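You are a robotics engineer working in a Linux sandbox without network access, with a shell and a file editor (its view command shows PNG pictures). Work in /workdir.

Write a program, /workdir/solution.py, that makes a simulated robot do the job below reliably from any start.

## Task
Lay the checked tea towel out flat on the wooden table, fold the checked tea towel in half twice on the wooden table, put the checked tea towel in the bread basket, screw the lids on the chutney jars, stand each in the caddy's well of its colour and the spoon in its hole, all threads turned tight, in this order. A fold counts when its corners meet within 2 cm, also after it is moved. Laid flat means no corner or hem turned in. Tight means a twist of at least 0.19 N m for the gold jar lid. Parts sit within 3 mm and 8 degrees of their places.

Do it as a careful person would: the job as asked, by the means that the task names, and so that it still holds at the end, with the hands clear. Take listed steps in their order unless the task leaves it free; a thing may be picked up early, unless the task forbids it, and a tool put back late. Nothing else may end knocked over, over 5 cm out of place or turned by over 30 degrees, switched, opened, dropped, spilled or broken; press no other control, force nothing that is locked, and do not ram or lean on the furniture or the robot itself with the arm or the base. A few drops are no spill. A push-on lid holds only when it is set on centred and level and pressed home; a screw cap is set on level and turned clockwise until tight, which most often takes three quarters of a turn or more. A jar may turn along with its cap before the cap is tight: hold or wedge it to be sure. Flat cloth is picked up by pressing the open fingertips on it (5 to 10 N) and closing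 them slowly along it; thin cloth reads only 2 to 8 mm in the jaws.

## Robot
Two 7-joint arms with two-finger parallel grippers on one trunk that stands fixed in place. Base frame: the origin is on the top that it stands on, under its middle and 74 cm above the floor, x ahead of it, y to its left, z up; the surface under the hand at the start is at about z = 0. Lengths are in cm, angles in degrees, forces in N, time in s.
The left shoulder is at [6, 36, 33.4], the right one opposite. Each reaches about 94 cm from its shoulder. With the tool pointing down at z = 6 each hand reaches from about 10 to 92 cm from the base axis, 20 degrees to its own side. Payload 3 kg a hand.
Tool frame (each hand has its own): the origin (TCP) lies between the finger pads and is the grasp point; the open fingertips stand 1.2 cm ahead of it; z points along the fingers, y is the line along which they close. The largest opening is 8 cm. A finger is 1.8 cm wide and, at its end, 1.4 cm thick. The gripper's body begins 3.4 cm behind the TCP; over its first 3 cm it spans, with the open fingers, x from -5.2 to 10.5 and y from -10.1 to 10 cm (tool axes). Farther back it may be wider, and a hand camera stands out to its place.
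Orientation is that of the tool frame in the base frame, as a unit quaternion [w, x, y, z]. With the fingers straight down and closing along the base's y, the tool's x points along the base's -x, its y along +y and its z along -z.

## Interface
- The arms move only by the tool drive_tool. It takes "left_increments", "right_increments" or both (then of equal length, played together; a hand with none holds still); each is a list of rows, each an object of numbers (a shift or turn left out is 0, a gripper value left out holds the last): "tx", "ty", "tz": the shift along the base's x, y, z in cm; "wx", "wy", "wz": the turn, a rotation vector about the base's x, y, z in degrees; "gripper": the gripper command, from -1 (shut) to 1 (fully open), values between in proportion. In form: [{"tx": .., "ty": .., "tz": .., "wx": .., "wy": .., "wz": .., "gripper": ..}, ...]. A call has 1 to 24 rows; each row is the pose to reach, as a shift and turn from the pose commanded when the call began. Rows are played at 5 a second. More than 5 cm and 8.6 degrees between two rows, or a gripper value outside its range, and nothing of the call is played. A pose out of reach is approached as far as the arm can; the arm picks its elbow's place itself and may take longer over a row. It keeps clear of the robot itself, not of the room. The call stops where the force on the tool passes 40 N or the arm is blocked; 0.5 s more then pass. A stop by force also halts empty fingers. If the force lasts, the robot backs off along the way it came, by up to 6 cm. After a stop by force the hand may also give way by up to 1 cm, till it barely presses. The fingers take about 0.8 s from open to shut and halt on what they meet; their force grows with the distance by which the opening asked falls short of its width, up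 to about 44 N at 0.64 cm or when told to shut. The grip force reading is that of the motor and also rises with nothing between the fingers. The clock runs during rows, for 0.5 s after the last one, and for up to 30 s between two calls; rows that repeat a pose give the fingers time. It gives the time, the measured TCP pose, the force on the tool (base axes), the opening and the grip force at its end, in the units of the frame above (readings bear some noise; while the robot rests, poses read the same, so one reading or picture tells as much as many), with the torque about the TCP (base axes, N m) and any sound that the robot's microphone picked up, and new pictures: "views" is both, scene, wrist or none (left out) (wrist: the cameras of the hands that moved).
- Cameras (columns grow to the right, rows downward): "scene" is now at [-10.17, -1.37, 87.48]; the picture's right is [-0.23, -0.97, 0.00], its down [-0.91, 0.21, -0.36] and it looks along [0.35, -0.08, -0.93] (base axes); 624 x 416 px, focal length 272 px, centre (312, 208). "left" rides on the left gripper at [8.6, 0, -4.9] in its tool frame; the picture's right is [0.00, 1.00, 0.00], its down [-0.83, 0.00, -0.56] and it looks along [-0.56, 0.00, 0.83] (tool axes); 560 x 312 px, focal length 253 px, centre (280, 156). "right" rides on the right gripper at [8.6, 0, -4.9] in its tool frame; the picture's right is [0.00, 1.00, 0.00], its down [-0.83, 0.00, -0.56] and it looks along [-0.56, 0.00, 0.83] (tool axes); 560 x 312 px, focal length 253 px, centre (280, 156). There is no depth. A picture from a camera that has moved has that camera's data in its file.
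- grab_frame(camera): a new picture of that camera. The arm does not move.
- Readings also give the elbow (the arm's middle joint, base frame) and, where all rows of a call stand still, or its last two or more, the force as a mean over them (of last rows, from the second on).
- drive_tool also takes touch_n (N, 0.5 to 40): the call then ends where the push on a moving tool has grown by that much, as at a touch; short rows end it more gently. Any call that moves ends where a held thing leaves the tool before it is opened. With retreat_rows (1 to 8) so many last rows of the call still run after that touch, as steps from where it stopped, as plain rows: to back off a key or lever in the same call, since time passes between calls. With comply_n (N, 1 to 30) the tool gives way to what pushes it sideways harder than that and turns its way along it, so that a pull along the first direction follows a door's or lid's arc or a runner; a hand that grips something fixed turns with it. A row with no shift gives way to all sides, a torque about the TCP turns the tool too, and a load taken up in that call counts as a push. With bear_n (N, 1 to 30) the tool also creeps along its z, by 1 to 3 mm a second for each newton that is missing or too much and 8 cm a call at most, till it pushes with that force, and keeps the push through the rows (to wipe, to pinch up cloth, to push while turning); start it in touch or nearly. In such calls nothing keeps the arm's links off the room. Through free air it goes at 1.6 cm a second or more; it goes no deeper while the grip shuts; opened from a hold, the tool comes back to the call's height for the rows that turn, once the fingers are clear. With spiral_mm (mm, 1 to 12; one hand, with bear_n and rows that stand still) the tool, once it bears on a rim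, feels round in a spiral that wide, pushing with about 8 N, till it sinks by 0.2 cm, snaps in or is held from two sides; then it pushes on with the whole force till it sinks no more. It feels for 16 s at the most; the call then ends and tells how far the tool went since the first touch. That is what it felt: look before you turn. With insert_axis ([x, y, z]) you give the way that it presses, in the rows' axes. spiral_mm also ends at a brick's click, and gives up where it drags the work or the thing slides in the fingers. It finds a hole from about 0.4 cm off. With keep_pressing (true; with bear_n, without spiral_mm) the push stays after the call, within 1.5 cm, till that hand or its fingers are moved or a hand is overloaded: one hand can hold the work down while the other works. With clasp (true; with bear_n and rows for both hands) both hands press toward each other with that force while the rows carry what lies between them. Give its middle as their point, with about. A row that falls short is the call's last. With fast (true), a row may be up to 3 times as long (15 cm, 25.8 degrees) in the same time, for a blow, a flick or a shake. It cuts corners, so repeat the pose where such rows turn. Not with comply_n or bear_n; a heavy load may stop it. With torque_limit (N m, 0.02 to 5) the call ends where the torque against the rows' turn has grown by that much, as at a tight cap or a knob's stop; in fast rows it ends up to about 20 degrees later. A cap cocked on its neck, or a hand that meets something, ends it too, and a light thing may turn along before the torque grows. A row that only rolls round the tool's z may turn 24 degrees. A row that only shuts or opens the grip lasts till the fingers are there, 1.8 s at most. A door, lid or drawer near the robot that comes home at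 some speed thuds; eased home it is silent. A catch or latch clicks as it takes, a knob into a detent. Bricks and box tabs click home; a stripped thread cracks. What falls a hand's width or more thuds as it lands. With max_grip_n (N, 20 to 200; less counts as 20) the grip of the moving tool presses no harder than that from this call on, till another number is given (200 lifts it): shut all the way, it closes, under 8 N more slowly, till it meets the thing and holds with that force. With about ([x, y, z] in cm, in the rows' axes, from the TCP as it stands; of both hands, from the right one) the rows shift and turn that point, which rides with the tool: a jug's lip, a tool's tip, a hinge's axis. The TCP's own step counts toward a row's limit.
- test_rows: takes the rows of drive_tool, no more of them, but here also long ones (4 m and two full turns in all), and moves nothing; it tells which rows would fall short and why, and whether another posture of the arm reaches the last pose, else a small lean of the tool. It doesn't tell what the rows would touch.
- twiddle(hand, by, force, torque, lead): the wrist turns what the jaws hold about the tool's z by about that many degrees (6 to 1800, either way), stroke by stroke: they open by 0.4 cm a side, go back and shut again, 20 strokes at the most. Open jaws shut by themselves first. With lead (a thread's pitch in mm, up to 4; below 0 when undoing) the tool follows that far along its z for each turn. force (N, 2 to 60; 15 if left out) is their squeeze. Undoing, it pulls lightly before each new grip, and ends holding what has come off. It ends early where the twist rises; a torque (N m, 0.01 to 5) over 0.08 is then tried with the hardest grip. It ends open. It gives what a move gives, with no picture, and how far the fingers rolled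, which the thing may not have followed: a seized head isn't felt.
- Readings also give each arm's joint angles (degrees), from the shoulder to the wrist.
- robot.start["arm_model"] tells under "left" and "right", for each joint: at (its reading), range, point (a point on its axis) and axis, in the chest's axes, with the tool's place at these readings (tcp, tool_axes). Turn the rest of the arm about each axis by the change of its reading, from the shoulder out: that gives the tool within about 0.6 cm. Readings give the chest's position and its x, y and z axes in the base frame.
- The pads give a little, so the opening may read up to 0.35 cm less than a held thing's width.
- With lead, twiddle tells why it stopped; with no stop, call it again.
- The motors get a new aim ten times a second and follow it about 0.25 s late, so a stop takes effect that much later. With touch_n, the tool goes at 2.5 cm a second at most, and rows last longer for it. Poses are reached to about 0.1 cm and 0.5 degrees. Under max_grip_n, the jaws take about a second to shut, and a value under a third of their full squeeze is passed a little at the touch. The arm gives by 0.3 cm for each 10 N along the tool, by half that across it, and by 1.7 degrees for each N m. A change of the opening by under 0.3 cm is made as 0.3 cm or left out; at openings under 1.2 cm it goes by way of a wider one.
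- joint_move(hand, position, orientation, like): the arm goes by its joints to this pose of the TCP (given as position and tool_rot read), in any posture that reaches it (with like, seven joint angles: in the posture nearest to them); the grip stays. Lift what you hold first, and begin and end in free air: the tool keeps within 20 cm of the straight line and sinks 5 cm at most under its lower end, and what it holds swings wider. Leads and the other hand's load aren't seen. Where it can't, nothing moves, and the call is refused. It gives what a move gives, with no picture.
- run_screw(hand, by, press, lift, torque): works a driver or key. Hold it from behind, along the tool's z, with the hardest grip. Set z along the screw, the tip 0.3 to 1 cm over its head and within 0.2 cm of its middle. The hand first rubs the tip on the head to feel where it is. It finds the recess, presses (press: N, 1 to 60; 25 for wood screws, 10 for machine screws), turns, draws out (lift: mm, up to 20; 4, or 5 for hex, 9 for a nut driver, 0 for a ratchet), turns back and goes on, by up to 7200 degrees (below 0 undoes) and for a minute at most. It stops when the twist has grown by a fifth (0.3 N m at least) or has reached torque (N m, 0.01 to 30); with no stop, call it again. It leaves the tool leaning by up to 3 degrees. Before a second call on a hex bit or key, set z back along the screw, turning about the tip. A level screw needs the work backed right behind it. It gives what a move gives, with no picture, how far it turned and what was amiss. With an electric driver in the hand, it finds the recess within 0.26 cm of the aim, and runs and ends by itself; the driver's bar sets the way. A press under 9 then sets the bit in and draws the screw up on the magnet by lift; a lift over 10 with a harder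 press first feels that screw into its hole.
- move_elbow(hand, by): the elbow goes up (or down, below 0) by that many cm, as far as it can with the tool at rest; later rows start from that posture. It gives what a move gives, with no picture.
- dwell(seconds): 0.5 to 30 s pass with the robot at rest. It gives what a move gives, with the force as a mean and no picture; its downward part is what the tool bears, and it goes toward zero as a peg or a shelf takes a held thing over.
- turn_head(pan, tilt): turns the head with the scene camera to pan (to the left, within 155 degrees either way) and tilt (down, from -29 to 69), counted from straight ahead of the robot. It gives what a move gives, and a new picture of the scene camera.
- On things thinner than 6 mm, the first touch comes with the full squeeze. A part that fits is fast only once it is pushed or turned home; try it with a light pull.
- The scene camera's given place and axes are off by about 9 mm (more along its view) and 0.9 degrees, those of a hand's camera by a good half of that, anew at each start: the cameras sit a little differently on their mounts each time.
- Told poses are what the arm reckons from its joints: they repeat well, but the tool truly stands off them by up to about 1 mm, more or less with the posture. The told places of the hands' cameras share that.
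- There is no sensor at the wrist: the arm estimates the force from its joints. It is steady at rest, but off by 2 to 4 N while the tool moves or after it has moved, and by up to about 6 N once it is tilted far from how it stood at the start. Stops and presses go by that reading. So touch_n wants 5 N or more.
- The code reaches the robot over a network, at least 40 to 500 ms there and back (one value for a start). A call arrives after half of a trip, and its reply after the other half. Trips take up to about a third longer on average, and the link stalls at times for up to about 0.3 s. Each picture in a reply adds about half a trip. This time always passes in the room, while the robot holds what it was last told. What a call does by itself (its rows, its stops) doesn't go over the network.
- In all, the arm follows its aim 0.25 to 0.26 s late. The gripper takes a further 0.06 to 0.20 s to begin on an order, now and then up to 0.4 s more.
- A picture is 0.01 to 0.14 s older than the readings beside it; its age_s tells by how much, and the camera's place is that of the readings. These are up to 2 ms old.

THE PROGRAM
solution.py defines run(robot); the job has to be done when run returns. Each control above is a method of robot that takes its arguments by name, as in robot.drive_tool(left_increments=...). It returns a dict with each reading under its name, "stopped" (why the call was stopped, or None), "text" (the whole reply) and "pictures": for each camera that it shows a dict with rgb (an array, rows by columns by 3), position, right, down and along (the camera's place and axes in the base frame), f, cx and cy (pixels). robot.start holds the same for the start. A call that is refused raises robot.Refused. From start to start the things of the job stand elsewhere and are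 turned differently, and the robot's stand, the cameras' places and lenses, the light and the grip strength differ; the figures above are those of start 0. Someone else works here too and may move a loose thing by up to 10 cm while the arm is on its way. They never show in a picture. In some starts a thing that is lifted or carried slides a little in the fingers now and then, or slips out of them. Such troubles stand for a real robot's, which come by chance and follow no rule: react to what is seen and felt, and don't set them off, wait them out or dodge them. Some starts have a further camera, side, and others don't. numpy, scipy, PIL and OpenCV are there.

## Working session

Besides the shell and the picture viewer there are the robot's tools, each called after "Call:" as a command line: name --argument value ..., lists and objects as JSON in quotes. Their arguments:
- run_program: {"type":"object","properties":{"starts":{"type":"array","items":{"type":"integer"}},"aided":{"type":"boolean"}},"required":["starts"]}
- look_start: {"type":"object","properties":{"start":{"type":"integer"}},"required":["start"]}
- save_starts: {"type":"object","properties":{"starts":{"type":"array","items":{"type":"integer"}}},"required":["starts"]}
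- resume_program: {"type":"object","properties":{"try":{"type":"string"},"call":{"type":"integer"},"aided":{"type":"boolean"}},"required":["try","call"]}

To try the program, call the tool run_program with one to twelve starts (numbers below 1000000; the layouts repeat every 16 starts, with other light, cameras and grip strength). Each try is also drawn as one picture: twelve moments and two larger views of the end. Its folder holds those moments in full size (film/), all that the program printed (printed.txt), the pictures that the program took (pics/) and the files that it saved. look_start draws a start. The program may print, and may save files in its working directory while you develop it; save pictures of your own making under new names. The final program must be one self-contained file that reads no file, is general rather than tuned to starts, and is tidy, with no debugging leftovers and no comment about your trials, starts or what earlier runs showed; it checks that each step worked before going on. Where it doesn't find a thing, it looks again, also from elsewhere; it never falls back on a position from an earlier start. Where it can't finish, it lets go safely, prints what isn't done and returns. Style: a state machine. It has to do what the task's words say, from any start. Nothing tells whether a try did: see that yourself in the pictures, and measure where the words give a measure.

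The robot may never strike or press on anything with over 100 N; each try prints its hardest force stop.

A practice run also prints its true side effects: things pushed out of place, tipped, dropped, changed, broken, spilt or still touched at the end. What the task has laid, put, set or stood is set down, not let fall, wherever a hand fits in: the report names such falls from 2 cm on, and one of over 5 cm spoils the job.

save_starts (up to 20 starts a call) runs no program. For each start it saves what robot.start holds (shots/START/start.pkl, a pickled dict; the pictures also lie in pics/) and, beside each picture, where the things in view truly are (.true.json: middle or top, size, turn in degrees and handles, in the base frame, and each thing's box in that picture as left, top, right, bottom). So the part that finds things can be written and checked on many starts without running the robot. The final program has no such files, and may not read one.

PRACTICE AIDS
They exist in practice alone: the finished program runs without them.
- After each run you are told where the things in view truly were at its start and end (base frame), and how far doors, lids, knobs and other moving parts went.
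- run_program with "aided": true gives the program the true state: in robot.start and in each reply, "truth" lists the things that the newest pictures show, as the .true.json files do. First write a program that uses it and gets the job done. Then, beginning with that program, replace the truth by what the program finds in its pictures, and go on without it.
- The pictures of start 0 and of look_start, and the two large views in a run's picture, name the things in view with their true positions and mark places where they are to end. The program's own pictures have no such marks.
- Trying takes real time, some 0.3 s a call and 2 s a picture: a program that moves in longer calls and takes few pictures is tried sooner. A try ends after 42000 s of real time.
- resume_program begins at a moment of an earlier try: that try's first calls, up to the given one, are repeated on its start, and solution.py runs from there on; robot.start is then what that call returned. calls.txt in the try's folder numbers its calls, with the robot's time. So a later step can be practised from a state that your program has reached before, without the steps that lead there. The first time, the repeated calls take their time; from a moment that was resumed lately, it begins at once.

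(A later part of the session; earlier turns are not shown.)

View /tmp/m.png

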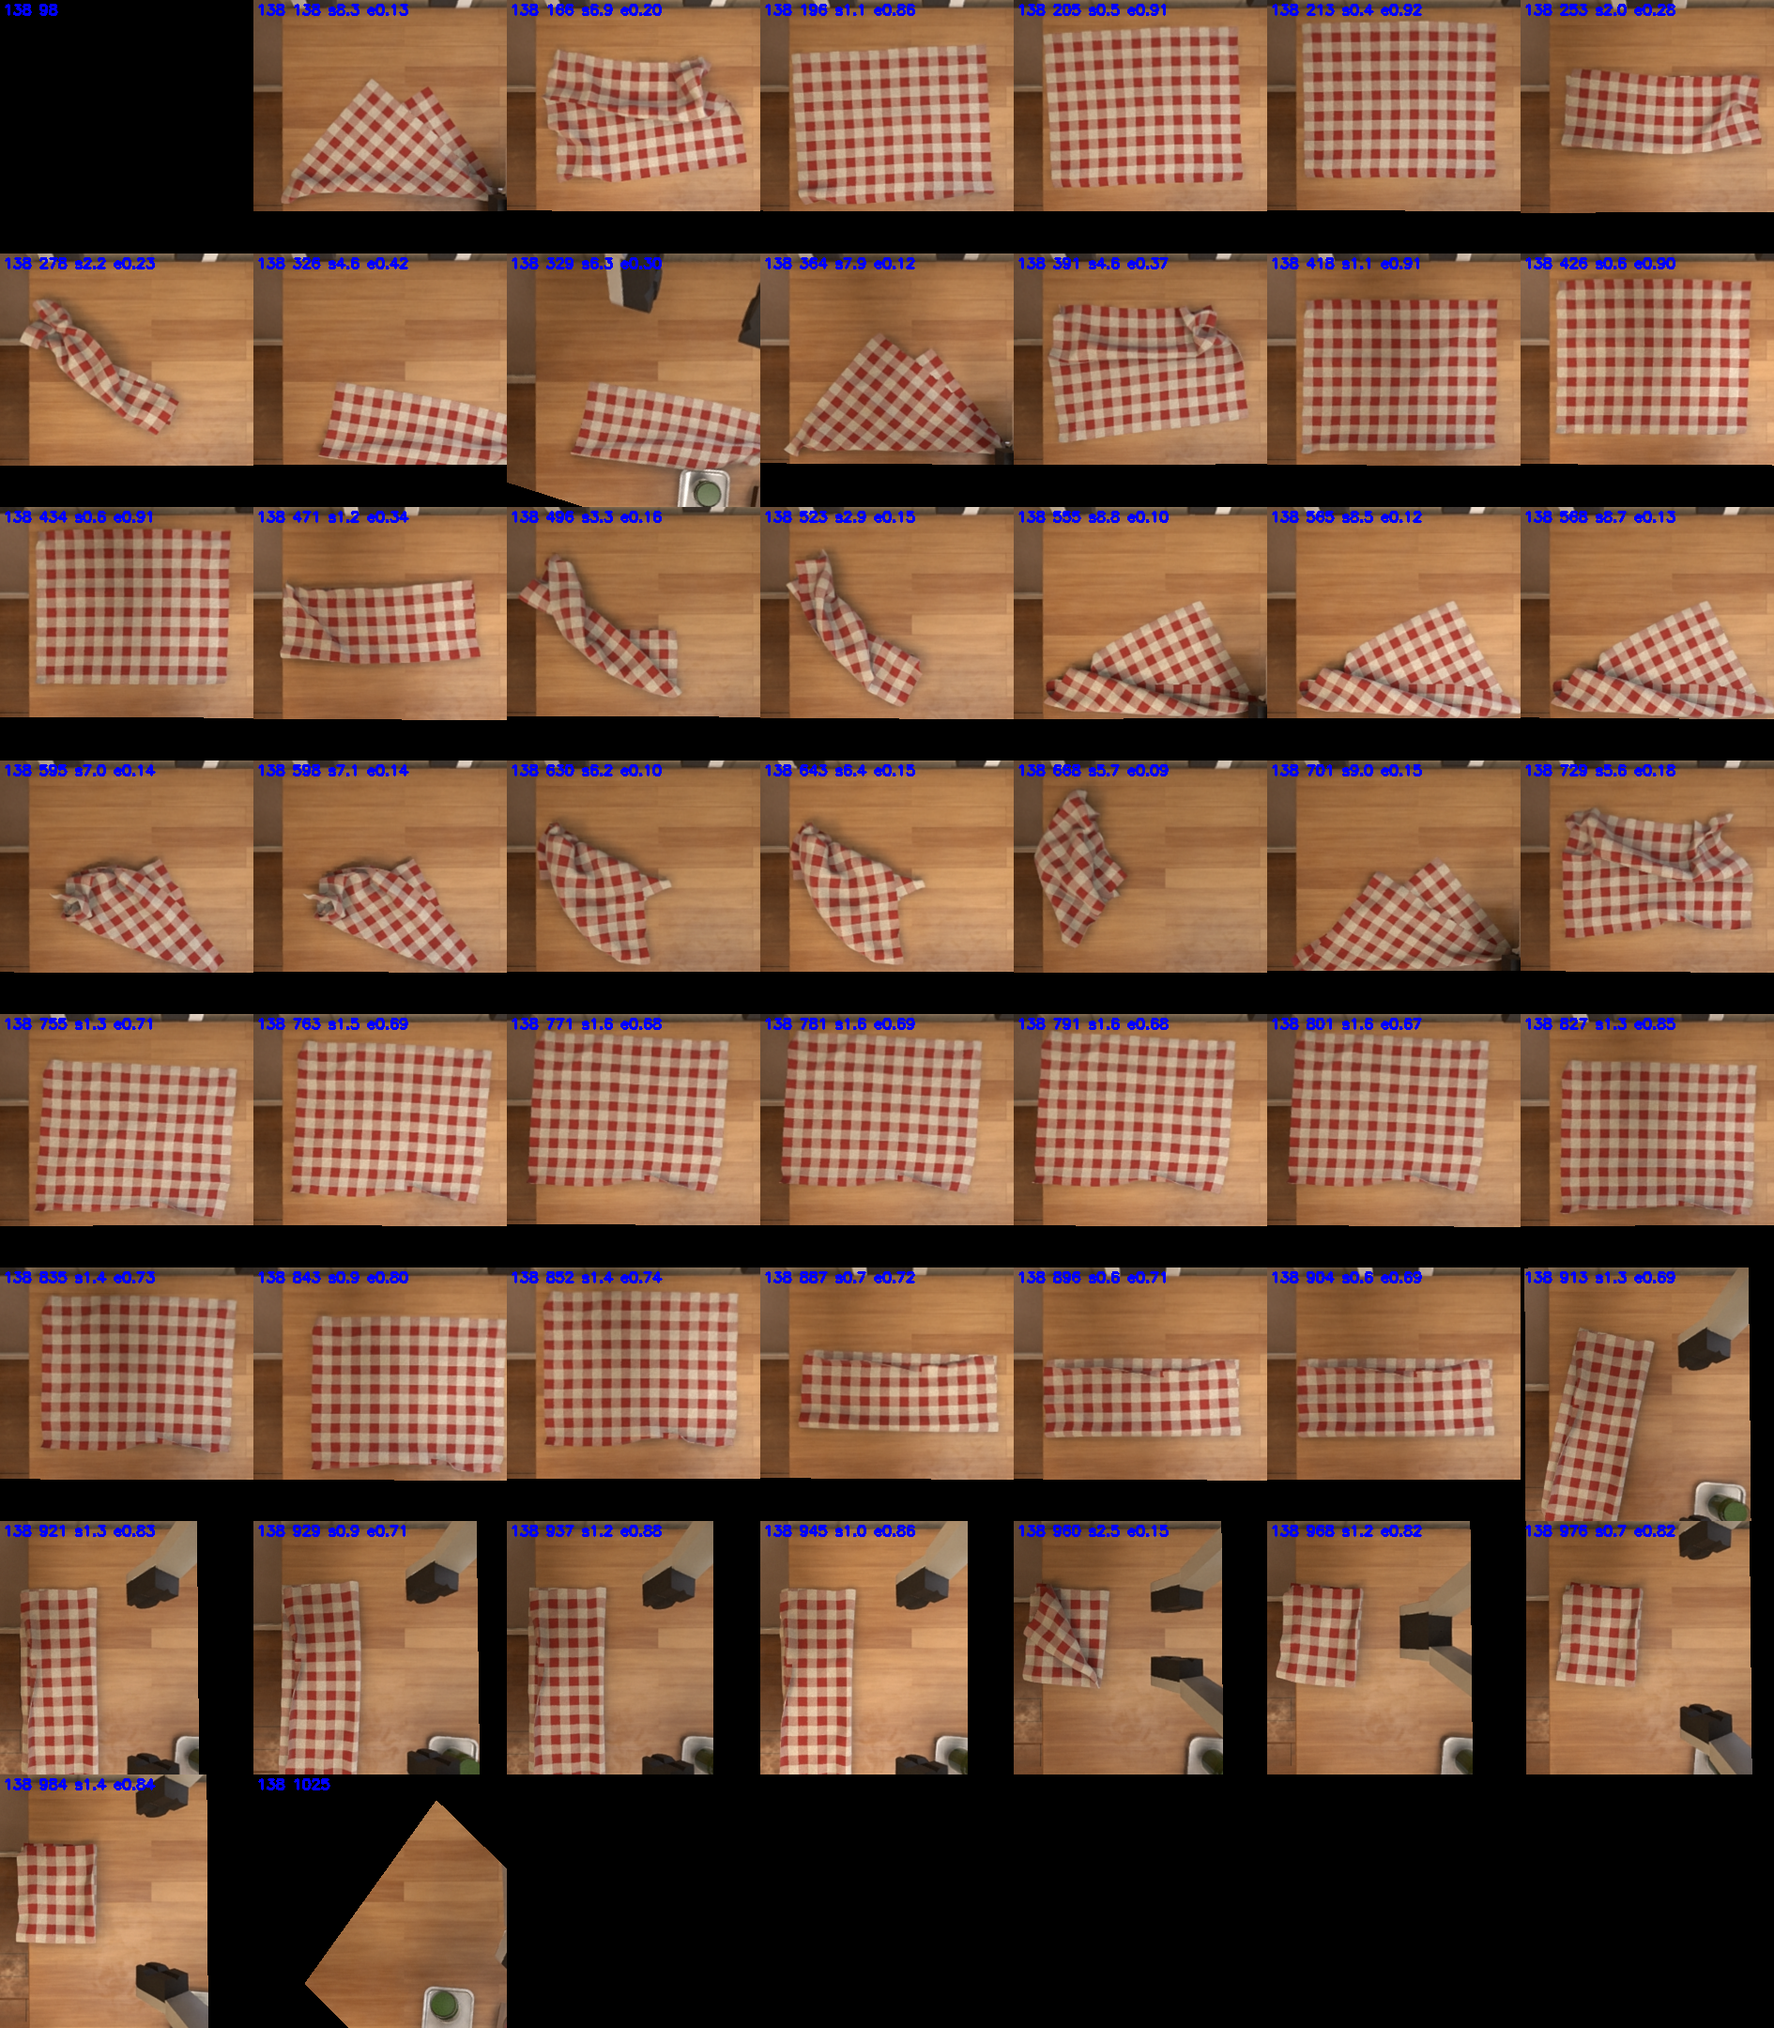

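```bash
cd /workdir; sed -n 1,355p src/g_towel.py
```

```text
# ---------------------------------------------------------------- the towel

CLEAR_AREA = vec(57.0, 29.2)  # the middle of the free part of the table that both hands reach
ROOM = vec(38.0, 5.0), vec(76.7, 53.0)  # the least and greatest x and y that the spread towel is slid to
HANG_HEIGHT = 53.0
NEAREST = {"left": 33.0, "right": 27.0}  # how close to its shoulder a hand pinches
EDGE_INSET, EDGE_OPENING = 3.9, 4.5  # how far inside an edge the inner finger is set, and the jaws' opening
CRUMPLED, FLAT, HALVED, QUARTERED, IN_BASKET = range(5)
SIZE = {FLAT: (WIDTH, LENGTH), HALVED: (WIDTH / 2 + 0.5, LENGTH + 0.3), QUARTERED: (WIDTH / 2 + 0.6, LENGTH / 2 + 0.6)}
TOLERANCE = {FLAT: 1.6, HALVED: 2.2, QUARTERED: 1.6}  # how far the size may be off before a stage counts as lost
EVENNESS = {FLAT: 0.78, HALVED: 0.55, QUARTERED: 0.75}  # how regular the weave has to look
LAYERS = {CRUMPLED: 1, FLAT: 1, HALVED: 2, QUARTERED: 4}
TABLE_EDGE, OVERHANG = 50.4, 2.7  # the table's left edge, and how far cloth stands over it without drooping
PLACE = {FLAT: vec(59.5, 29.8), HALVED: vec(46.0, TABLE_EDGE + OVERHANG - 7.8), QUARTERED: vec(55.5, TABLE_EDGE + OVERHANG - 7.8)}
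LEEWAY = {FLAT: (0.7, 0.9, 7.0), HALVED: (1.5, 0.4, 1.5), QUARTERED: (3.0, 0.7, 4.0)}  # in x, y and yaw
FLAP = 4.3  # how much cloth a fold takes into the jaws
DRAWN_TO = 20.1  # how near the far edge comes to where the lifted one lay; nearer if the jaws took more
HOLD = 1.6  # how far from their ends corners are gripped by the faces
TURN_OVER = [(-0.9, 0.3, -95, -60), (-0.6, 0.65, -100, -35), (-0.1, 0.88, -110, -15), (0.4, 0.75, -110, -10),
             (0.75, 0.45, -110, 0), (0.93, 0.22, -100, 30), (1.0, 0.13, -100, 58)]  # ahead and up from the crease, lean, roll
SWEEP = [(4.9, 2.8, 0), (8.0, 5.8, 0.05), (12.5, 10.2, 0.65), (20, 17.5, 1.15)]  # from the crease, from the open side, rise
SWEEP_IN_BASKET = [(-2.0, 2.5, 1.7), (3.0, -1.8, 1.9), (8.0, -6.2, 2.6)]  # ahead and left of the towel's middle, and up
GIVING, TAKING = pose((37, -14), 29, -60, 55), pose((38.15, -16.0), 27.2, -60, -60)
INTO_BASKET = [(23, 27, -58, -56, 0), (23, 24.5, -58, -56, 0), (18, 20, -58, -56, -10), (11.5, 13.5, -64, -48, -20),
               (5, 8, -75, -32, -22), (1.5, 5.3, -84, -20, -19), (0, 4.4, -87, -15, -17)]  # way still to go, z, yaw, lean, roll


def abreast(span, stations):
    """Paths for both hands side by side along y, from stations (x, y of the middle, z, tilt toward +x, lean).

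    The lean tips the right hand, and with it its camera, over the towel and away from what stands beside it.
    """
    return {"left": [pose((x, y + span / 2), z, -90, 0, tilt) for x, y, z, tilt, _ in stations],
            "right": [pose((x, y - span / 2), z, 90, -lean, -tilt) for x, y, z, tilt, lean in stations]}


def hanging_from(xy, z=HANG_HEIGHT):
    """The left hand's pose for holding the towel up over a place, leaning outward to keep the wrist low."""
    return pose(xy, z, heading(np.asarray(xy) - SHOULDER["left"]), 50 * z / HANG_HEIGHT)


def across_corner(corner, opening):
    """The grasp that closes across a corner's axis, with both fingers on the cloth."""
    return pose(corner.xy + (opening - 1.2) * toward(corner.inward), 0, corner.inward)


def along_edge(corner, side, offset=2.0):
    """The grasp that gathers an edge next to its corner; `side` is 1 for the corner's left edge, -1 for its right."""
    along, inward = corner.inward + 45 * side, corner.inward - 45 * side
    return pose(corner.xy + offset * toward(along) + (EDGE_INSET - EDGE_OPENING / 2) * toward(inward), 0, along)


def near_grasp(hand, corner):
    """The grasp at this hand's end of an edge that faces the robot."""
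    return along_edge(corner, 1 if hand == "right" else -1)


class Fold:
    """Places the hands for the first fold. Distances count from `origin` along `way`, toward the edge that stays."""

    HOLDS = {"left": (18.5, 0, 0.96), "right": (-17.5, -15, 1.0)}  # how far left of the middle, lean, a factor on heights

    def __init__(self, origin, way):
        self.origin, self.way = origin, way

    def point(self, along, left=0.0):
        return self.origin + np.multiply.outer(along, self.way) + np.multiply.outer(left, left_of(self.way))

    def pose(self, hand, along, z):
        side, lean, factor = self.HOLDS[hand]
        xy = self.point(along, side)
        return pose(xy, factor * z, nearest_turn(heading(-side * left_of(self.way)), mid_yaw(hand, xy)), lean)

    def paths(self, stations):
        return {hand: [self.pose(hand, *station) for station in stations] for hand in HANDS}


class TowelWork:
    """States for the towel. Each one returns the state that follows.

    The towel is hung from one corner to find the opposite one, stretched between these two to bring
    out a third, and spread from a long edge. Both hands fold it, and the right one trails it into the basket.
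    """

    def __init__(self, worker):
        self.worker = worker
        self.stage = CRUMPLED
        self.towel = None
        self.box = None
        self.basket = None
        self.lead = None  # the heading of the end by which the towel is best hung next
        self.steps = []  # the states that the surveys have led to
        self.setbacks = 0  # how many there were since the towel was last lifted by a corner
        self.laid = self.smoothed = self.stroked = 0  # how often each was done since the step before it
        overview = Towel(View(worker.reading["pictures"]["scene"], Lens()), vec(37, -20), 55, last_row=np.inf)
        self.place = overview.centre if overview.found else CLEAR_AREA  # where the towel was last seen

    def undone(self):
        return ["laying the towel flat", "folding the towel once", "folding the towel again",
                "putting the towel in the basket"][self.stage:]

    # ---- looking

    def look(self, hand, xy, height, reach=32.0):
        """The towel as seen from above a place."""
        yaws = [0.0] if norm(xy - CLEAR_AREA) < 1 else heading(xy - SHOULDER[hand]) + vec(0, -40, 40)
        self.worker.travel(hand, [view_pose(xy - height * math.tan(math.radians(27.5 + lean)) * toward(yaw), height, yaw, lean)
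                                  for lean in (-18.5, -5, 10) for yaw in yaws], over=14.0)
        return Towel(self.worker.view(hand), xy, reach)

    def look_over(self, xy):
        """The towel as seen over a place by the hand on that side, with the other one out of the way."""
        if xy[1] < -34:
            self.worker.park("left")
            return Towel(self.worker.look_down("right", xy, 42, -26.0, over=22.0), xy)
        self.worker.park("right")
        if xy[1] > 36 and self.stage > FLAT:
            return Towel(self.worker.look_down("left", vec(min(xy[0], 64), xy[1]), 36, -26.0, yaws=(90, 70)), xy)
        return self.look("left", CLEAR_AREA if norm(xy - CLEAR_AREA) < 12 else xy, 47 if xy[1] > 0 else 38)

    def find_towel(self):
        """Looks from one place after another till a picture shows all of the towel."""
        places = [self.place, CLEAR_AREA, vec(35, 0), vec(28, -22), vec(35, -55), vec(30, 30)]
        for _ in range(9):
            xy = places.pop(0)
            with contextlib.suppress(OutOfReach):
                towel = self.look_over(xy)
                if towel.found and towel.area > 60:
                    self.towel, self.place = towel, towel.centre
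                    if towel.whole or norm(towel.centre - xy) < 3:
                        return towel
                    places.insert(0, towel.centre)
            places.append(xy)
        raise Setback("the towel is not to be seen")

    def look_at_basket(self):
        """Looks down from one place after another till the basket is seen from above; returns that view."""
        places = [vec(25, -55), vec(30, -75), vec(30, -30), vec(50, -70)]
        places = places if self.basket is None else [self.basket.centre] + places
        while places:
            xy = places.pop(0)
            with contextlib.suppress(OutOfReach):
                view = self.worker.look_down("right", xy, 42, -26.0, over=22.0)
                basket = find_basket(view, xy, 22)
                if basket is not None:
                    self.basket, self.worker.posts["basket"] = basket, rim_posts(basket)
                    return view
        raise Setback("the basket is not to be seen")

    def look_close(self, hand):
        """The towel as the hand sees it from over its grasp; unless it is held, it has to lie where it was seen before."""
        here, view = self.worker.pose(hand)[:2], self.worker.view(hand)
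        towel = Towel(view, here, 16.0)
        if not towel.found:  # most of it may show between the fingers
            towel = Towel(view, here, 16.0, last_row=np.inf)
        if towel.found:
            rim = self.towel.rim
            expected = rim[(towel.grid.at(towel.in_sight, rim) > 0.9) & (np.linalg.norm(rim - here, axis=1) < 11)]
            gaps = np.linalg.norm(expected[::3, None] - towel.outline[::3], axis=2).min(axis=1)
            if any(map(self.worker.has_cloth, HANDS)) or len(gaps) and np.percentile(gaps, 60) < 1.2 + 0.6 * self.setbacks:
                return towel
        raise Setback("the towel is no longer where it was")

    def confirm(self, hand, corner):
        """The same corner as the hand's camera sees it from close by."""
        return next((seen for seen in self.look_close(hand).corners() if norm(seen.xy - corner.xy) < 2.0), corner)

    def misfit(self, stage):
        """How far the towel's outline is from the rectangle that it makes at this stage."""
        self.box, stray = self.towel.rectangle()
        size = vec(self.box.depth, self.box.breadth)
        return max(stray, *np.abs((size if stage == FLAT else np.sort(size)) - SIZE[stage]))

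    def keeps_shape(self):
        """Tells whether the towel still lies as its stage has it. Glare frays an outline, so folds go by size and weave."""
        if self.stage <= FLAT:
            return self.stage == FLAT and self.misfit(FLAT) < TOLERANCE[FLAT]
        self.box = box = self.towel.rectangle()[0]
        error = np.abs(np.sort([box.depth, box.breadth]) - SIZE[self.stage]).max()
        return error < TOLERANCE[self.stage] and self.towel.evenness(box) > EVENNESS[self.stage]

    def way_back(self):
        """The shift in x and y and the turn that bring the towel to the place for its next step."""
        x, y = PLACE[self.stage] - self.box.centre
        return vec(min(x, ROOM[1][0] - self.box.corners()[:, 0].max()), y, -self.box.yaw)

    def near_edge(self):
        """The corners of a long edge that faces the robot, one for each hand, or None."""
        corners = self.towel.corners(0.55)
        pairs = list(itertools.permutations(corners, 2))
        pairs += [(corner, self.towel.edge_end(corner, side))[::side] for corner in corners for side in (1, -1)]
        for right, left in filter(all, pairs):
            along = heading(left.xy - right.xy)
            turns = (nearest_turn(right.inward - along + 45, 0), nearest_turn(left.inward - along + 135, 0))
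            if LENGTH - 3.5 < norm(left.xy - right.xy) < LENGTH + 1 and abs(along - 90) < 30 and max(map(abs, turns)) < 33:
                return {"left": left, "right": right}
        return None

    def free_corner(self, hand):
        """A corner of the towel, or else one of its tips, that this hand can pinch; another after two setbacks; or None.

        Hung from a corner whose long edge is its right one, the towel later shows a long edge uppermost.
        """
        towel = self.towel
        options = [] if self.lead is None else [towel.tip(toward(self.lead))]
        options += sorted(towel.corners(0.6), key=towel.long_side)
        options += [towel.tip(toward(heading(vec(55, 10) - towel.centre) + turn)) for turn in (0, 60, -60, 120, -120, 180)]
        options = [corner for corner in options
                   if norm(corner.xy - SHOULDER["left"]) > 42 and self.placed(hand, across_corner(corner, 5.0)) is not None]
        return options[self.setbacks // 2 % len(options)] if options else None

    def turned_corners(self):
        """The corners of the spread or halved towel that stand up or are turned in."""
        clean = self.towel.corners(0.75 if self.stage == HALVED else 0.66)
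        return [xy for xy in self.box.corners() if all(norm(corner.xy - xy) > 2 for corner in clean)]

    # ---- handling

    def placed(self, hand, grasp):
        """The grasp within the wrist's range, leant and turned as little as keeps the hand clear; or None."""
        middle = mid_yaw(hand, grasp)
        yaws = np.clip(nearest_turn(grasp[3], middle) + vec(0, 15, -15, 30, -30), middle - YAW_RANGE, middle + YAW_RANGE)
        options = [pose(grasp, 1.3, yaw, lean) for yaw in yaws for lean in (0, -8, -15, -25)]
        return next((p for p in options if self.worker.is_free(p) and NEAREST[hand] < norm(p[:2] - SHOULDER[hand]) < 78), None)

    def hover(self, grasps, opening):
        """Brings the hands over their grasps; returns these as the hands can take them."""
        grasps = {hand: self.placed(hand, p) for hand, p in grasps.items()}
        if any(p is None for p in grasps.values()):
            raise Setback("there is no room for the hand at the towel")
        for hand in sorted(grasps):
            self.worker.travel(hand, at_height(grasps[hand], 13), over=13, opening=opening)
        return grasps

    def pinch_corner(self, hand, corner, turn=0.0):
        """Pinches a corner across its axis, a little wider and farther in after each miss."""
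        for opening in (5.0, 5.5, 6.0):
            grasp = self.hover({hand: shifted(across_corner(corner, opening), yaw=turn)}, opening)[hand]
            corner = self.confirm(hand, corner)
            below = BASKET_FLOOR if self.basket is not None and self.basket.contains(grasp[:2]) else 0.0
            if self.worker.pinch({hand: pose(across_corner(corner, opening), *grasp[2:])}, opening, 1 + below / PLY):
                return
        raise Setback("the towel's corner could not be pinched")

    def pinch_edges(self, corners, grasp_at):
        """Pinches next to these corners, given for each hand. A hand that misses tries again, wider."""
        grasps = self.hover({hand: grasp_at(hand, corner) for hand, corner in corners.items()}, EDGE_OPENING)
        grasps = {hand: pose(grasp_at(hand, self.confirm(hand, corners[hand])), *p[2:]) for hand, p in grasps.items()}
        for extra in (0.0, 0.5, 1.0):
            if self.worker.pinch(grasps, EDGE_OPENING + extra):
                return
            grasps = {hand: p for hand, p in grasps.items() if not self.worker.has_cloth(hand)}
        raise Setback("the towel could not be pinched")

    def span(self):
        return norm(self.worker.pose("left")[:2] - self.worker.pose("right")[:2])

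    def tauten(self, longest):
        """Draws the left hand away from the right till the cloth pulls; returns how far apart they end."""
        worker = self.worker
        left, right = worker.pose("left"), worker.pose("right")
        if not worker.move(left=pose((left[0], right[1] + longest), *left[2:]), step=0.4, opening=0, touch_n=6):
            worker.move(left=shifted(worker.pose("left"), (0, -1.0)), opening=0)
        worker.check_cloth(*HANDS)
        return self.span()

    def pressing(self, places, shift, turn, yaw):
        """The left hand's pose for pressing on the towel, at the first place with room for this shift and turn."""
        for xy in np.atleast_2d(places):
            for angle in nearest_turn(yaw, mid_yaw("left", xy) - turn / 2, 180) + vec(0, 30, -30, 60, -60, 90, -90):
                press = pose(xy, 0, angle, 15 * math.cos(math.radians(angle)) * (xy[0] > 60))
                press = at_height(press, contact_height(press, LAYERS[self.stage]) - 0.3)
                if all(self.worker.is_free(shifted(press, k * shift, 0, k * turn), 8.0) for k in (0, 0.5, 1)):
                    return press
        raise Setback("there is no room for the hand at the towel")

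    def slide(self, places, shift, turn, yaw):
        """Presses the left hand's open fingertips on the towel, draws it along and turns it."""
        worker, press = self.worker, self.pressing(places, shift, turn, yaw)
        worker.travel("left", at_height(press, 3), over=12, opening=8.0)
        worker.move(left=press, step=0.3)
        shares = np.linspace(0, 1, 1 + min(MAX_ROWS - 2, int(1 + norm(shift) / 0.7 + abs(turn) / 2)))[1:]
        rows = [dict(zip(ROW_KEYS, vec(*(k * shift), 0, 0, 0, k * (2 - k) * turn))) for k in shares]
        worker.play({"left": rows + [dict(rows[-1], tz=z) for z in (0.3, 0.8)]})
        worker.lift("left", 10)
        self.place = self.place + shift

    def draw(self, shift, turn=0.0):
        """Slides and turns the towel: a spread one by its leading side, a strip nearer to the end that has farther to go."""
        box, offset = self.box, np.zeros(2)
        if self.stage <= FLAT:
            shares = np.abs([unit(shift) @ box.ahead, unit(shift) @ box.left])
            room = (vec(box.depth, box.breadth) / 2 - np.maximum(3.0, 1.5 + 5.4 * shares[::-1])) / (shares + 1e-6)
            offset = room.min() * unit(shift)
        elif self.stage == HALVED:
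            offset = np.clip(turn * shift[1] / 4, -4, 9) * box.ahead
        way = shift + norm(offset) * toward(heading(offset) + turn) - offset
        places = [box.centre + share * offset for share in (1.0, 0.85, 0.7)]
        self.slide(places, way, turn, box.yaw + 90 if self.stage == HALVED else heading(shift))

    def grip_overhang(self, grasp):
        """Takes all layers that stand over the table's edge by their faces. Drawing back as it closes combs their tips out."""
        worker = self.worker
        grasp = pose((grasp[0], TABLE_EDGE + FINGERTIP + 0.25), 0.1, *grasp[3:])
        worker.move(left=[pose(grasp, 22, grasp[3]), shifted(grasp, (0, 8), 11), shifted(grasp, (0, 5))], opening=6.5)
        worker.move(left=grasp, step=1.0, touch_n=8)
        worker.shut_gently("left", vec(0, 0.5, 0.4))

    def take_edge(self, fold):
        """Scoops up the cloth next to both ends of the edge that is to be folded over."""
        worker, missing = self.worker, HANDS
        for hand, z in zip(HANDS, (13, 8)):
            worker.travel(hand, fold.pose(hand, FLAP - 2.75, z), over=z + 2, opening=5.5)
        self.look_close("left")
        for _ in range(3):
            worker.scoop({hand: fold.pose(hand, FLAP, 0) for hand in missing}, -fold.way, 5.5)
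            missing = [hand for hand in missing if not worker.has_cloth(hand)]
            if not missing:
                return
        raise Setback("the towel's edge could not be taken")

    def far_edge(self, guess, way):
        """The middle of the edge that trails on the table, and the way toward it; each camera gives what is near it."""
        points = [np.empty((0, 2))]
        for hand in HANDS:
            towel = Towel(self.worker.view(hand), guess, LENGTH / 2 + 12, z=0.25, last_row=np.inf)
            if towel.found:
                points.append(towel.rim[np.abs((towel.rim - self.worker.pose(hand)[:2]) @ left_of(way)) < 19])
        return fit_end(np.concatenate(points), guess, way, LENGTH)

    def wipe_open(self, fold, flap):
        """Lets go of a folded-over edge. The trailing finger catches its turned-back hem, lifts it over and presses it.

        A step gives that finger's place from where the cloth was pinned, its height over the cloth and the jaws' opening.
        """
        back_off = [(-0.9, 1.3, 2.0), (-1.5, 1.3, 4.0), (-2.0, 1.3, 6.0)] + [(-2.2, 1.3, 8.0)] * 4
        stroke = [(-2.2, 0.6), (-2.2, 0.25), (-1.4, 0.2), (-0.6, 0.2), (0.2, 0.2), (0.9, 0.25), (1.6, 0.4), (2.3, 0.7),
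                  (3.0, 0.95), (3.7, 0.9), (4.2, 0.6)] + [(FLAP, up) for up in (0.25, 0.0, -0.2, -0.28, 1.0, 3.0)]

        def at(hand, along, up, width):
            roll = np.interp(along, (0.2, 3.0), (4, 13))
            p = fold.pose(hand, along + np.interp(along, (0, FLAP), (-flap, -FLAP)) + width / 2, 0)
            slope = math.sin(math.radians(roll))
            z = contact_height(p, 2) + up + (width / 2 + 1.4) * slope
            return tipped(shifted(p, -FINGERTIP * slope * fold.way, z), fold.way, roll)

        for steps in (back_off, [(along, up, np.clip(6.3 - along, 2.7, 8.0)) for along, up in stroke]):
            self.worker.play_grips({hand: [self.worker.pose(hand)] + [at(hand, *step) for step in steps] for hand in HANDS},
                                   [step[2] for step in steps])
        self.worker.move(**{hand: shifted(self.worker.pose(hand), -3 * fold.way, 8) for hand in HANDS})

    def stroke_down(self, hand, touch, stroke):
        """Strokes a corner flat with the shut fingers, and presses it where they touch at the stroke's end."""
```

```bash
cd /workdir; sed -n 392,720p src/g_towel.py
```

```text
    def fetch(self):
        """Draws a towel that the left hand cannot reach toward the middle of the table."""
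        worker = self.worker
        worker.park("left")
        with contextlib.suppress(Setback):
            self.look_at_basket()
        corner = self.free_corner("right")
        if corner is None:
            raise Setback("the towel lies out of reach")
        self.pinch_corner("right", corner, nearest_turn(corner.inward, mid_yaw("right", corner.xy), 180) - corner.inward)
        held = worker.pose("right")
        worker.carry(right=[at_height(held, 14), pose((40, max(held[1], -40)), 28, 0), pose((40, -12), 4, 30)])
        worker.release(["right"])
        self.place, self.setbacks = vec(38, -20), 0
        return self.survey

    def hang_from_corner(self):
        """Lifts the towel by one corner and trails it down, so that the opposite corner comes to lie at its end."""
        worker, towel = self.worker, self.towel
        corner = self.free_corner("left")
        if corner is None or self.setbacks % 4 == 3 and towel.centre[1] < 0:
            return self.fetch
        worker.park("right")
        self.pinch_corner("left", corner)
        start, held = vec(42, -14), worker.pose("left")
        over = np.clip(towel.centre, (34, -24), (49, 36))
        worker.carry(left=[at_height(held, 8), hanging_from((held[:2] + over) / 2, 26), hanging_from(over),
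                           hanging_from((41, (over[1] + start[1]) / 2)), hanging_from(start)], step=4.0)
        self.place, self.lead, self.setbacks, self.laid = CLEAR_AREA, None, 0, 0
        worker.carry(left=[hanging_from((43, -8), 41), pose((47, 16), 27, -70, 20), pose((54, 51), 14, -90)], step=3.0)
        return self.stretch_diagonal

    def stretch_diagonal(self):
        """Takes the towel's end with the right hand and lays it down from its diagonal, the side corners trailing.

        A towel that trails short is not held by a single corner; it is put down, to be hung from its end.
        """
        worker = self.worker
        self.towel = self.look("right", vec(49, 18), 32)
        end = self.towel.found and self.towel.tip(vec(0, -1))
        if not end or end.xy[1] > 19:
            worker.carry(left=[pose((60, 48), 9, -90), pose((67, 46), 3, -90)])
            worker.release(["left"])
            self.lead = -100
            return self.survey
        self.pinch_corner("right", end)
        worker.carry(**abreast(32, [(48, 29, 18, 0, 0), (47, 24, 31, 0, 0)]))
        span = self.tauten(45)
        y = 8.0 + span / 2
        worker.carry(**abreast(span, [(56, y, 31, 25, 15), (71, y, 31, 55, 15)]), step=4.0)
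        paths = abreast(span, [(71, y, 25, 55, 20), (65, y, 21, 40, 20), (55, y, 12, 15, 15), (45, y, 4.5, 0, 5)])
        paths["left"].append(pose((41, 47), 3, -90))
        paths["right"].append(pose((40, 7), 3, 90))
        worker.carry(**paths, step=2.5)
        worker.release(["left"])
        return self.spread_from_edge

    def spread_from_edge(self):
        """Takes the other end of the long edge that the right hand holds, and spreads the towel from that edge.

        That edge has to lie uppermost, or the other half would hang over it; then the towel is hung from that half's corner.
        """
        worker = self.worker
        self.towel = towel = self.look("left", CLEAR_AREA, 47)
        if not towel.found:
            raise Setback("the towel is not to be seen")
        corner = towel.tip(toward(35))
        edge = worker.pose("right")[:2] - corner.xy
        ours, other = towel.continuity(corner), towel.continuity(towel.tip(toward(-35)))
        if not 28 < norm(edge) < 40 or ours < max(0.6, other - 0.04):
            worker.release(["right"])
            self.lead = -35 if other > 0.6 else None
            return self.survey
        if not corner.likeness:
            corner.inward = heading(edge) - 45
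        self.pinch_edges({"left": corner}, lambda _, seen: shifted(along_edge(seen, -1, 1.3), yaw=180))

        def across(span, stations):
            return {"left": [pose((x, y + span / 2), z, 0, 0.3 * lean, -25) for x, y, z, lean in stations],
                    "right": [pose((x, y - span / 2), z, 90 + lean / 2, lean) for x, y, z, lean in stations]}

        worker.carry(left=[at_height(worker.pose("left"), 8)], right=[pose((44, 10), 10, 90)])
        worker.carry(**across(29, [(48, 25, 22, 0), (44, 25, 35, -20)]))
        worker.carry(**across(self.tauten(32) - 1, [(39, 27.5, 35, -40), (39, 27.5, 34, -40)]))
        worker.call("dwell", seconds=2.0)  # from rest, a brisk start leaves the hem behind, so that it is not turned under
        worker.carry(left=[pose((48.5, 43), 26, 0, -12, -25), pose((57, 44), 18, 0, 5, -25), pose((64, 45), 9.5, 5, 15, -15),
                           pose((68, 45), 3.5, 10, 15)],
                     right=[pose((48.5, 12), 26, 70, -40), pose((55, 14), 17, 85, -30, -6), pose((61.5, 17), 9, 100, -18, -13),
                            pose((65, 18), 3.5, 115, -7, -20)], step=4.5)
        worker.release(HANDS)
        return self.survey

    def lay_flat(self):
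        """Takes the clean near edge by both ends and lays the towel down toward the robot."""
        worker = self.worker
        self.pinch_edges(self.near_edge(), near_grasp)
        span, y = LENGTH - 4.2, CLEAR_AREA[1]
        worker.carry(**abreast(min(span, self.span()), [(47, y, 18, 0, 0), (52, y, 33, 15, 15)]), step=4.0)
        worker.carry(**abreast(span, [(73, y, 33, 55, 15)]), step=3.0)
        worker.call("dwell", seconds=2.0)  # a hem that swings forward as it lands is turned under
        worker.carry(**abreast(span, [(73, y, 30.5, 55, 15), (69, y, 28, 50, 15), (65, y, 24.7, 40, 15)]), step=1.2)
        worker.carry(**abreast(span, [(57, y, 17, 20, 10), (46, y, 5, 0, 0), (42, y, 1.75, 0, 0)]), step=2.5)
        worker.play({hand: [{"tx": -w / 2, "gripper": gripper_value(w)} for w in (0, 1.25, 2.5, 2.5)] for hand in HANDS})
        worker.release(HANDS, 2.5)
        self.laid, self.smoothed, self.stroked = self.laid + 1, 0, 0
        return self.survey

    def smooth(self):
        """Draws out what is tucked under: slides the towel away from its near edge, and next time from its worst corner."""
        corners = self.box.corners()
        worst = max(corners, key=lambda xy: np.linalg.norm(self.towel.outline - xy, axis=1).min())
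        away = np.sign(self.box.centre - worst) if self.smoothed else self.box.ahead
        self.smoothed, self.stroked = self.smoothed + 1, 0
        self.draw(np.clip(4.3 * away, ROOM[0] - corners.min(axis=0), ROOM[1] - corners.max(axis=0)))
        return self.survey

    def stroke_corner(self):
        """Strokes a corner that does not lie flat outward."""
        corners = self.turned_corners()
        corner = corners[self.stroked % len(corners)]
        self.stroked += 1
        outward = np.sign(corner - self.box.centre)
        self.stroke_down("left", shifted(self.pressing(corner - outward, -3 * outward, 0, 0), z=0.3), 3 * outward)
        return self.survey

    def bring_back(self):
        """Slides the towel to where the hands can work on it."""
        shift, turn = self.way_back()[:2], self.way_back()[2]
        if norm(shift) < (2.5 if abs(turn) > LEEWAY[self.stage][2] else 0.35):  # cloth follows a small turn only while it slides
            shift = shift + 3.5 * unit(CLEAR_AREA - (5, 0) - PLACE[self.stage])
        self.draw(shift, turn)
        return self.survey

    def fold_once(self):
        """Lifts the near edge, which draws the far one within reach, and lays it on that."""
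        worker, half = self.worker, WIDTH / 2
        fold = Fold(self.box.point(-half, 0), self.box.ahead)
        if not all(worker.is_free(fold.pose(hand, FLAP - 2.75, FINGERTIP)) for hand in HANDS):
            return self.bring_back
        self.take_edge(fold)
        self.stage = CRUMPLED
        worker.carry(**fold.paths([(FLAP, 8), (2.5, 11.1), (2.0, 18.5)]), step=2.5)
        worker.carry(**fold.paths([(DRAWN_TO - half, 14.5)]), step=2.0)
        edge, way = self.far_edge(fold.point(DRAWN_TO), fold.way)
        flap = FLAP + float(np.clip(0.8 * (fold.point(DRAWN_TO) - edge) @ fold.way, -1.5, 1.5))
        fold, radius = Fold(edge, way), half - flap
        arc = [(along * radius - half, FINGERTIP + up * radius) for along, up in ((0.12, 1.14), (0.43, 0.94), (0.78, 0.48))]
        worker.carry(**fold.paths(arc + [(-flap - 0.9, 4.4), (-flap - 0.2, 3.1)]), step=2.0)
        self.wipe_open(fold, flap)
        self.stage, self.place, self.smoothed, self.stroked = HALVED, fold.point(-half / 2), 0, 0
        worker.park("right")
        for side, turn, length in ((-1, 0, 2.5), (1, 35, 3.5)):
            touch = pose(fold.point(-1.0, side * (LENGTH / 2 - 1.0)), FINGERTIP + 2.4 * PLY, heading(way) + turn - 90)
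            self.stroke_down("left", touch, length * toward(heading(way) + turn))
        return self.survey

    def turn_strip(self):
        """Turns the halved towel till its open side nearly faces the table's edge."""
        press = self.box.point(1.0, 2.3)
        self.slide(press, vec(44, 43) - press, 80 - self.box.yaw, self.box.yaw - 20)
        return self.survey

    def stretch_strip(self):
        """Draws a ridge out of the halved towel."""
        self.smoothed += 1
        self.slide(self.box.point(self.box.depth / 2 - 4, 0), 3 * self.box.ahead, 0, self.box.yaw)
        return self.survey

    def fold_again(self):
        """Takes the near pair of corners where it stands over the table's edge, and turns it over onto the far pair."""
        worker, box, radius = self.worker, self.box, LENGTH / 2 - HOLD
        self.grip_overhang(pose(box.point(-radius, 6.5), 0, 90, -100, -80))
        crease = worker.pose("left")[:2] + (radius + 0.4) * box.ahead - 0.3 * box.left
        self.stage = CRUMPLED
        worker.carry(left=[pose(crease + ahead * radius * box.ahead, up * radius, 90, lean, roll)
                           for ahead, up, lean, roll in TURN_OVER], step=2.0)
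        self.let_go_outward()
        self.stage, self.place = QUARTERED, box.point(LENGTH / 4, 0)
        return self.open_flap

    def let_go_outward(self):
        """Opens the left hand upward at the table's edge, and draws the lower finger out."""
        worker, end = self.worker, self.worker.pose("left")
        widths = vec(0.8, 1.6, 2.4, 2.4)
        worker.play_grips({"left": [end] + [shifted(end, z=width / 2) for width in widths]}, widths)
        worker.move(left=[shifted(end, (-0.5, 4), 1.2), pose(end[:2] + (-6, 7), 14, 90, -90), pose((52, 50), 28, 90)], step=3.0)

    def open_flap(self):
        """The half that was turned over by one corner trails its other one; a finger sweeps that into place."""
        for share in (1.0, 0.4, 0.1):  # a low sweep may drag the towel along, so the first one rises most
            self.find_towel()
            done, box = self.keeps_shape(), self.box
            if abs(box.depth - LENGTH / 2) > 5 or abs(box.yaw) > 20:
                break
            if done:
                self.draw(vec(0, TABLE_EDGE - 1.0 - box.corners()[:, 1].max()))  # the fold is judged with all of it on the table
                break
            path = [pose(box.corners()[1] + ahead * box.ahead - right * box.left, FINGERTIP + 1.05 + share * rise, box.yaw - 20)
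                    for ahead, right, rise in SWEEP]
            self.worker.travel("left", at_height(path[0], 8), over=12, opening=0)
            self.worker.move(left=path, step=1.0)
            self.worker.lift("left", 12)
        return self.survey

    def take_corners(self):
        """Lifts the folded towel by the faces of all four corners."""
        self.grip_overhang(pose(self.box.corners()[2] - (HOLD + 0.3, 0), 0, -52, 52, -80))
        self.stage, held, inward = CRUMPLED, self.worker.pose("left")[:2], toward(-142)
        self.worker.carry(left=[pose(held + way * inward, z, -52, 52, roll)
                                for way, z, roll in ((0, 4, -60), (3, 11, -35), (8, 19, -12), (12, 27, 0))], step=2.5)
        return self.hand_over

    def hand_over(self):
        """The right hand grips the towel just below the corners."""
        worker, outward = self.worker, toward(GIVING[3])
        self.look_at_basket()
        worker.travel("right", shifted(TAKING, 12 * outward, 5), over=34, opening=7.0)
        worker.carry(left=GIVING)
        self.place = GIVING[:2]
        worker.move(right=TAKING, step=1.5)
        worker.shut_gently("right")
        worker.grip("left", 3.0)
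        worker.move(left=shifted(GIVING, -12 * outward, 8))
        worker.park("left")
        return self.put_in_basket

    def put_in_basket(self):
        """Lays the towel down along the basket's diagonal and lets go just over its floor."""
        worker, basket = self.worker, self.basket
        end, back = basket.point(7.0, 3.7), toward(basket.yaw - 147)
        path = [pose(end + distance * back, z, basket.yaw + yaw, lean, roll) for distance, z, yaw, lean, roll in INTO_BASKET]
        worker.carry(right=path[0])
        worker.call("dwell", seconds=1.5)
        seen = find_basket(worker.view("right"), basket.centre, 14)
        if seen is not None and norm(seen.centre - basket.centre) > 2.0:
            self.basket = seen
            return self.put_in_basket
        self.place = basket.centre
        worker.carry(right=path[1:-1], step=2.0)
        worker.move(right=path[-1], step=0.5, opening=0, touch_n=10)
        worker.release(["right"], 3.0, 8.0)
        self.smoothed = 0
        return self.check_basket

    def check_basket(self):
        self.towel = towel = Towel(self.look_at_basket(), self.basket.centre, z=BASKET_FLOOR + 1.0)
        if not towel.found or not self.basket.contains(towel.outline, 1.0):
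            raise Setback("the towel does not lie inside the basket")
        self.place = towel.centre
        misfit, evenness = self.misfit(QUARTERED), towel.evenness(self.box)
        if evenness < 0.72 and misfit < 6 and self.smoothed < 3:
            return self.smooth_in_basket
        if evenness < 0.5 or misfit > 2.2 or towel.notch(self.box) > 1.75:
            raise Setback("the towel's folds did not hold in the basket")
        self.stage = IN_BASKET
        return None

    def smooth_in_basket(self):
        """Sweeps a corner of the upper half open that curled over while the towel hung."""
        worker, box = self.worker, self.box
        floor = BASKET_FLOOR - 0.3 * self.smoothed  # a low sweep drags the layers apart, so the first is high
        self.smoothed += 1
        for lean, turn in itertools.product((-20, -28), (0, -25, 25)):  # so near its shoulder the hand has to lean
            hand = pose(box.centre, 0, heading(box.centre - SHOULDER["right"]) + turn, lean)
            path = [pose(self.basket.clip(box.point(ahead, left), 3.4), floor + contact_height(hand, 0) + up, *hand[3:])
                    for ahead, left, up in SWEEP_IN_BASKET]
            approach = worker.route("right", at_height(path[0], 8), 8)
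            if approach is not None and worker.reaches("right", approach + path):
                with contextlib.suppress(OutOfReach):
                    worker.move(right=approach, opening=0)
                    worker.move(right=path, step=1.0)
                    worker.lift("right", 12)
                break
        return self.check_basket

    def recover(self):
        """Lays down what the hands still hold, and gets them clear."""
        worker = self.worker
        self.setbacks += 1
        holding = [hand for hand in HANDS if worker.has_cloth(hand) and worker.pose(hand)[2] > 10]
        for hand in HANDS:
            if hand not in holding:
                worker.release([hand])
                worker.park(hand)
        if holding:
            high = float(np.clip(max(worker.pose(hand)[2] for hand in holding), 12, 35))
            paths = abreast(float(np.clip(self.span(), 20, 28)), [(46, 27, high, 0, 0), (53, 27, 3.5, 0, 0)])
            worker.move(**{hand: paths[hand] for hand in holding}, step=3.0)
            self.place = CLEAR_AREA
            worker.release(holding)
```

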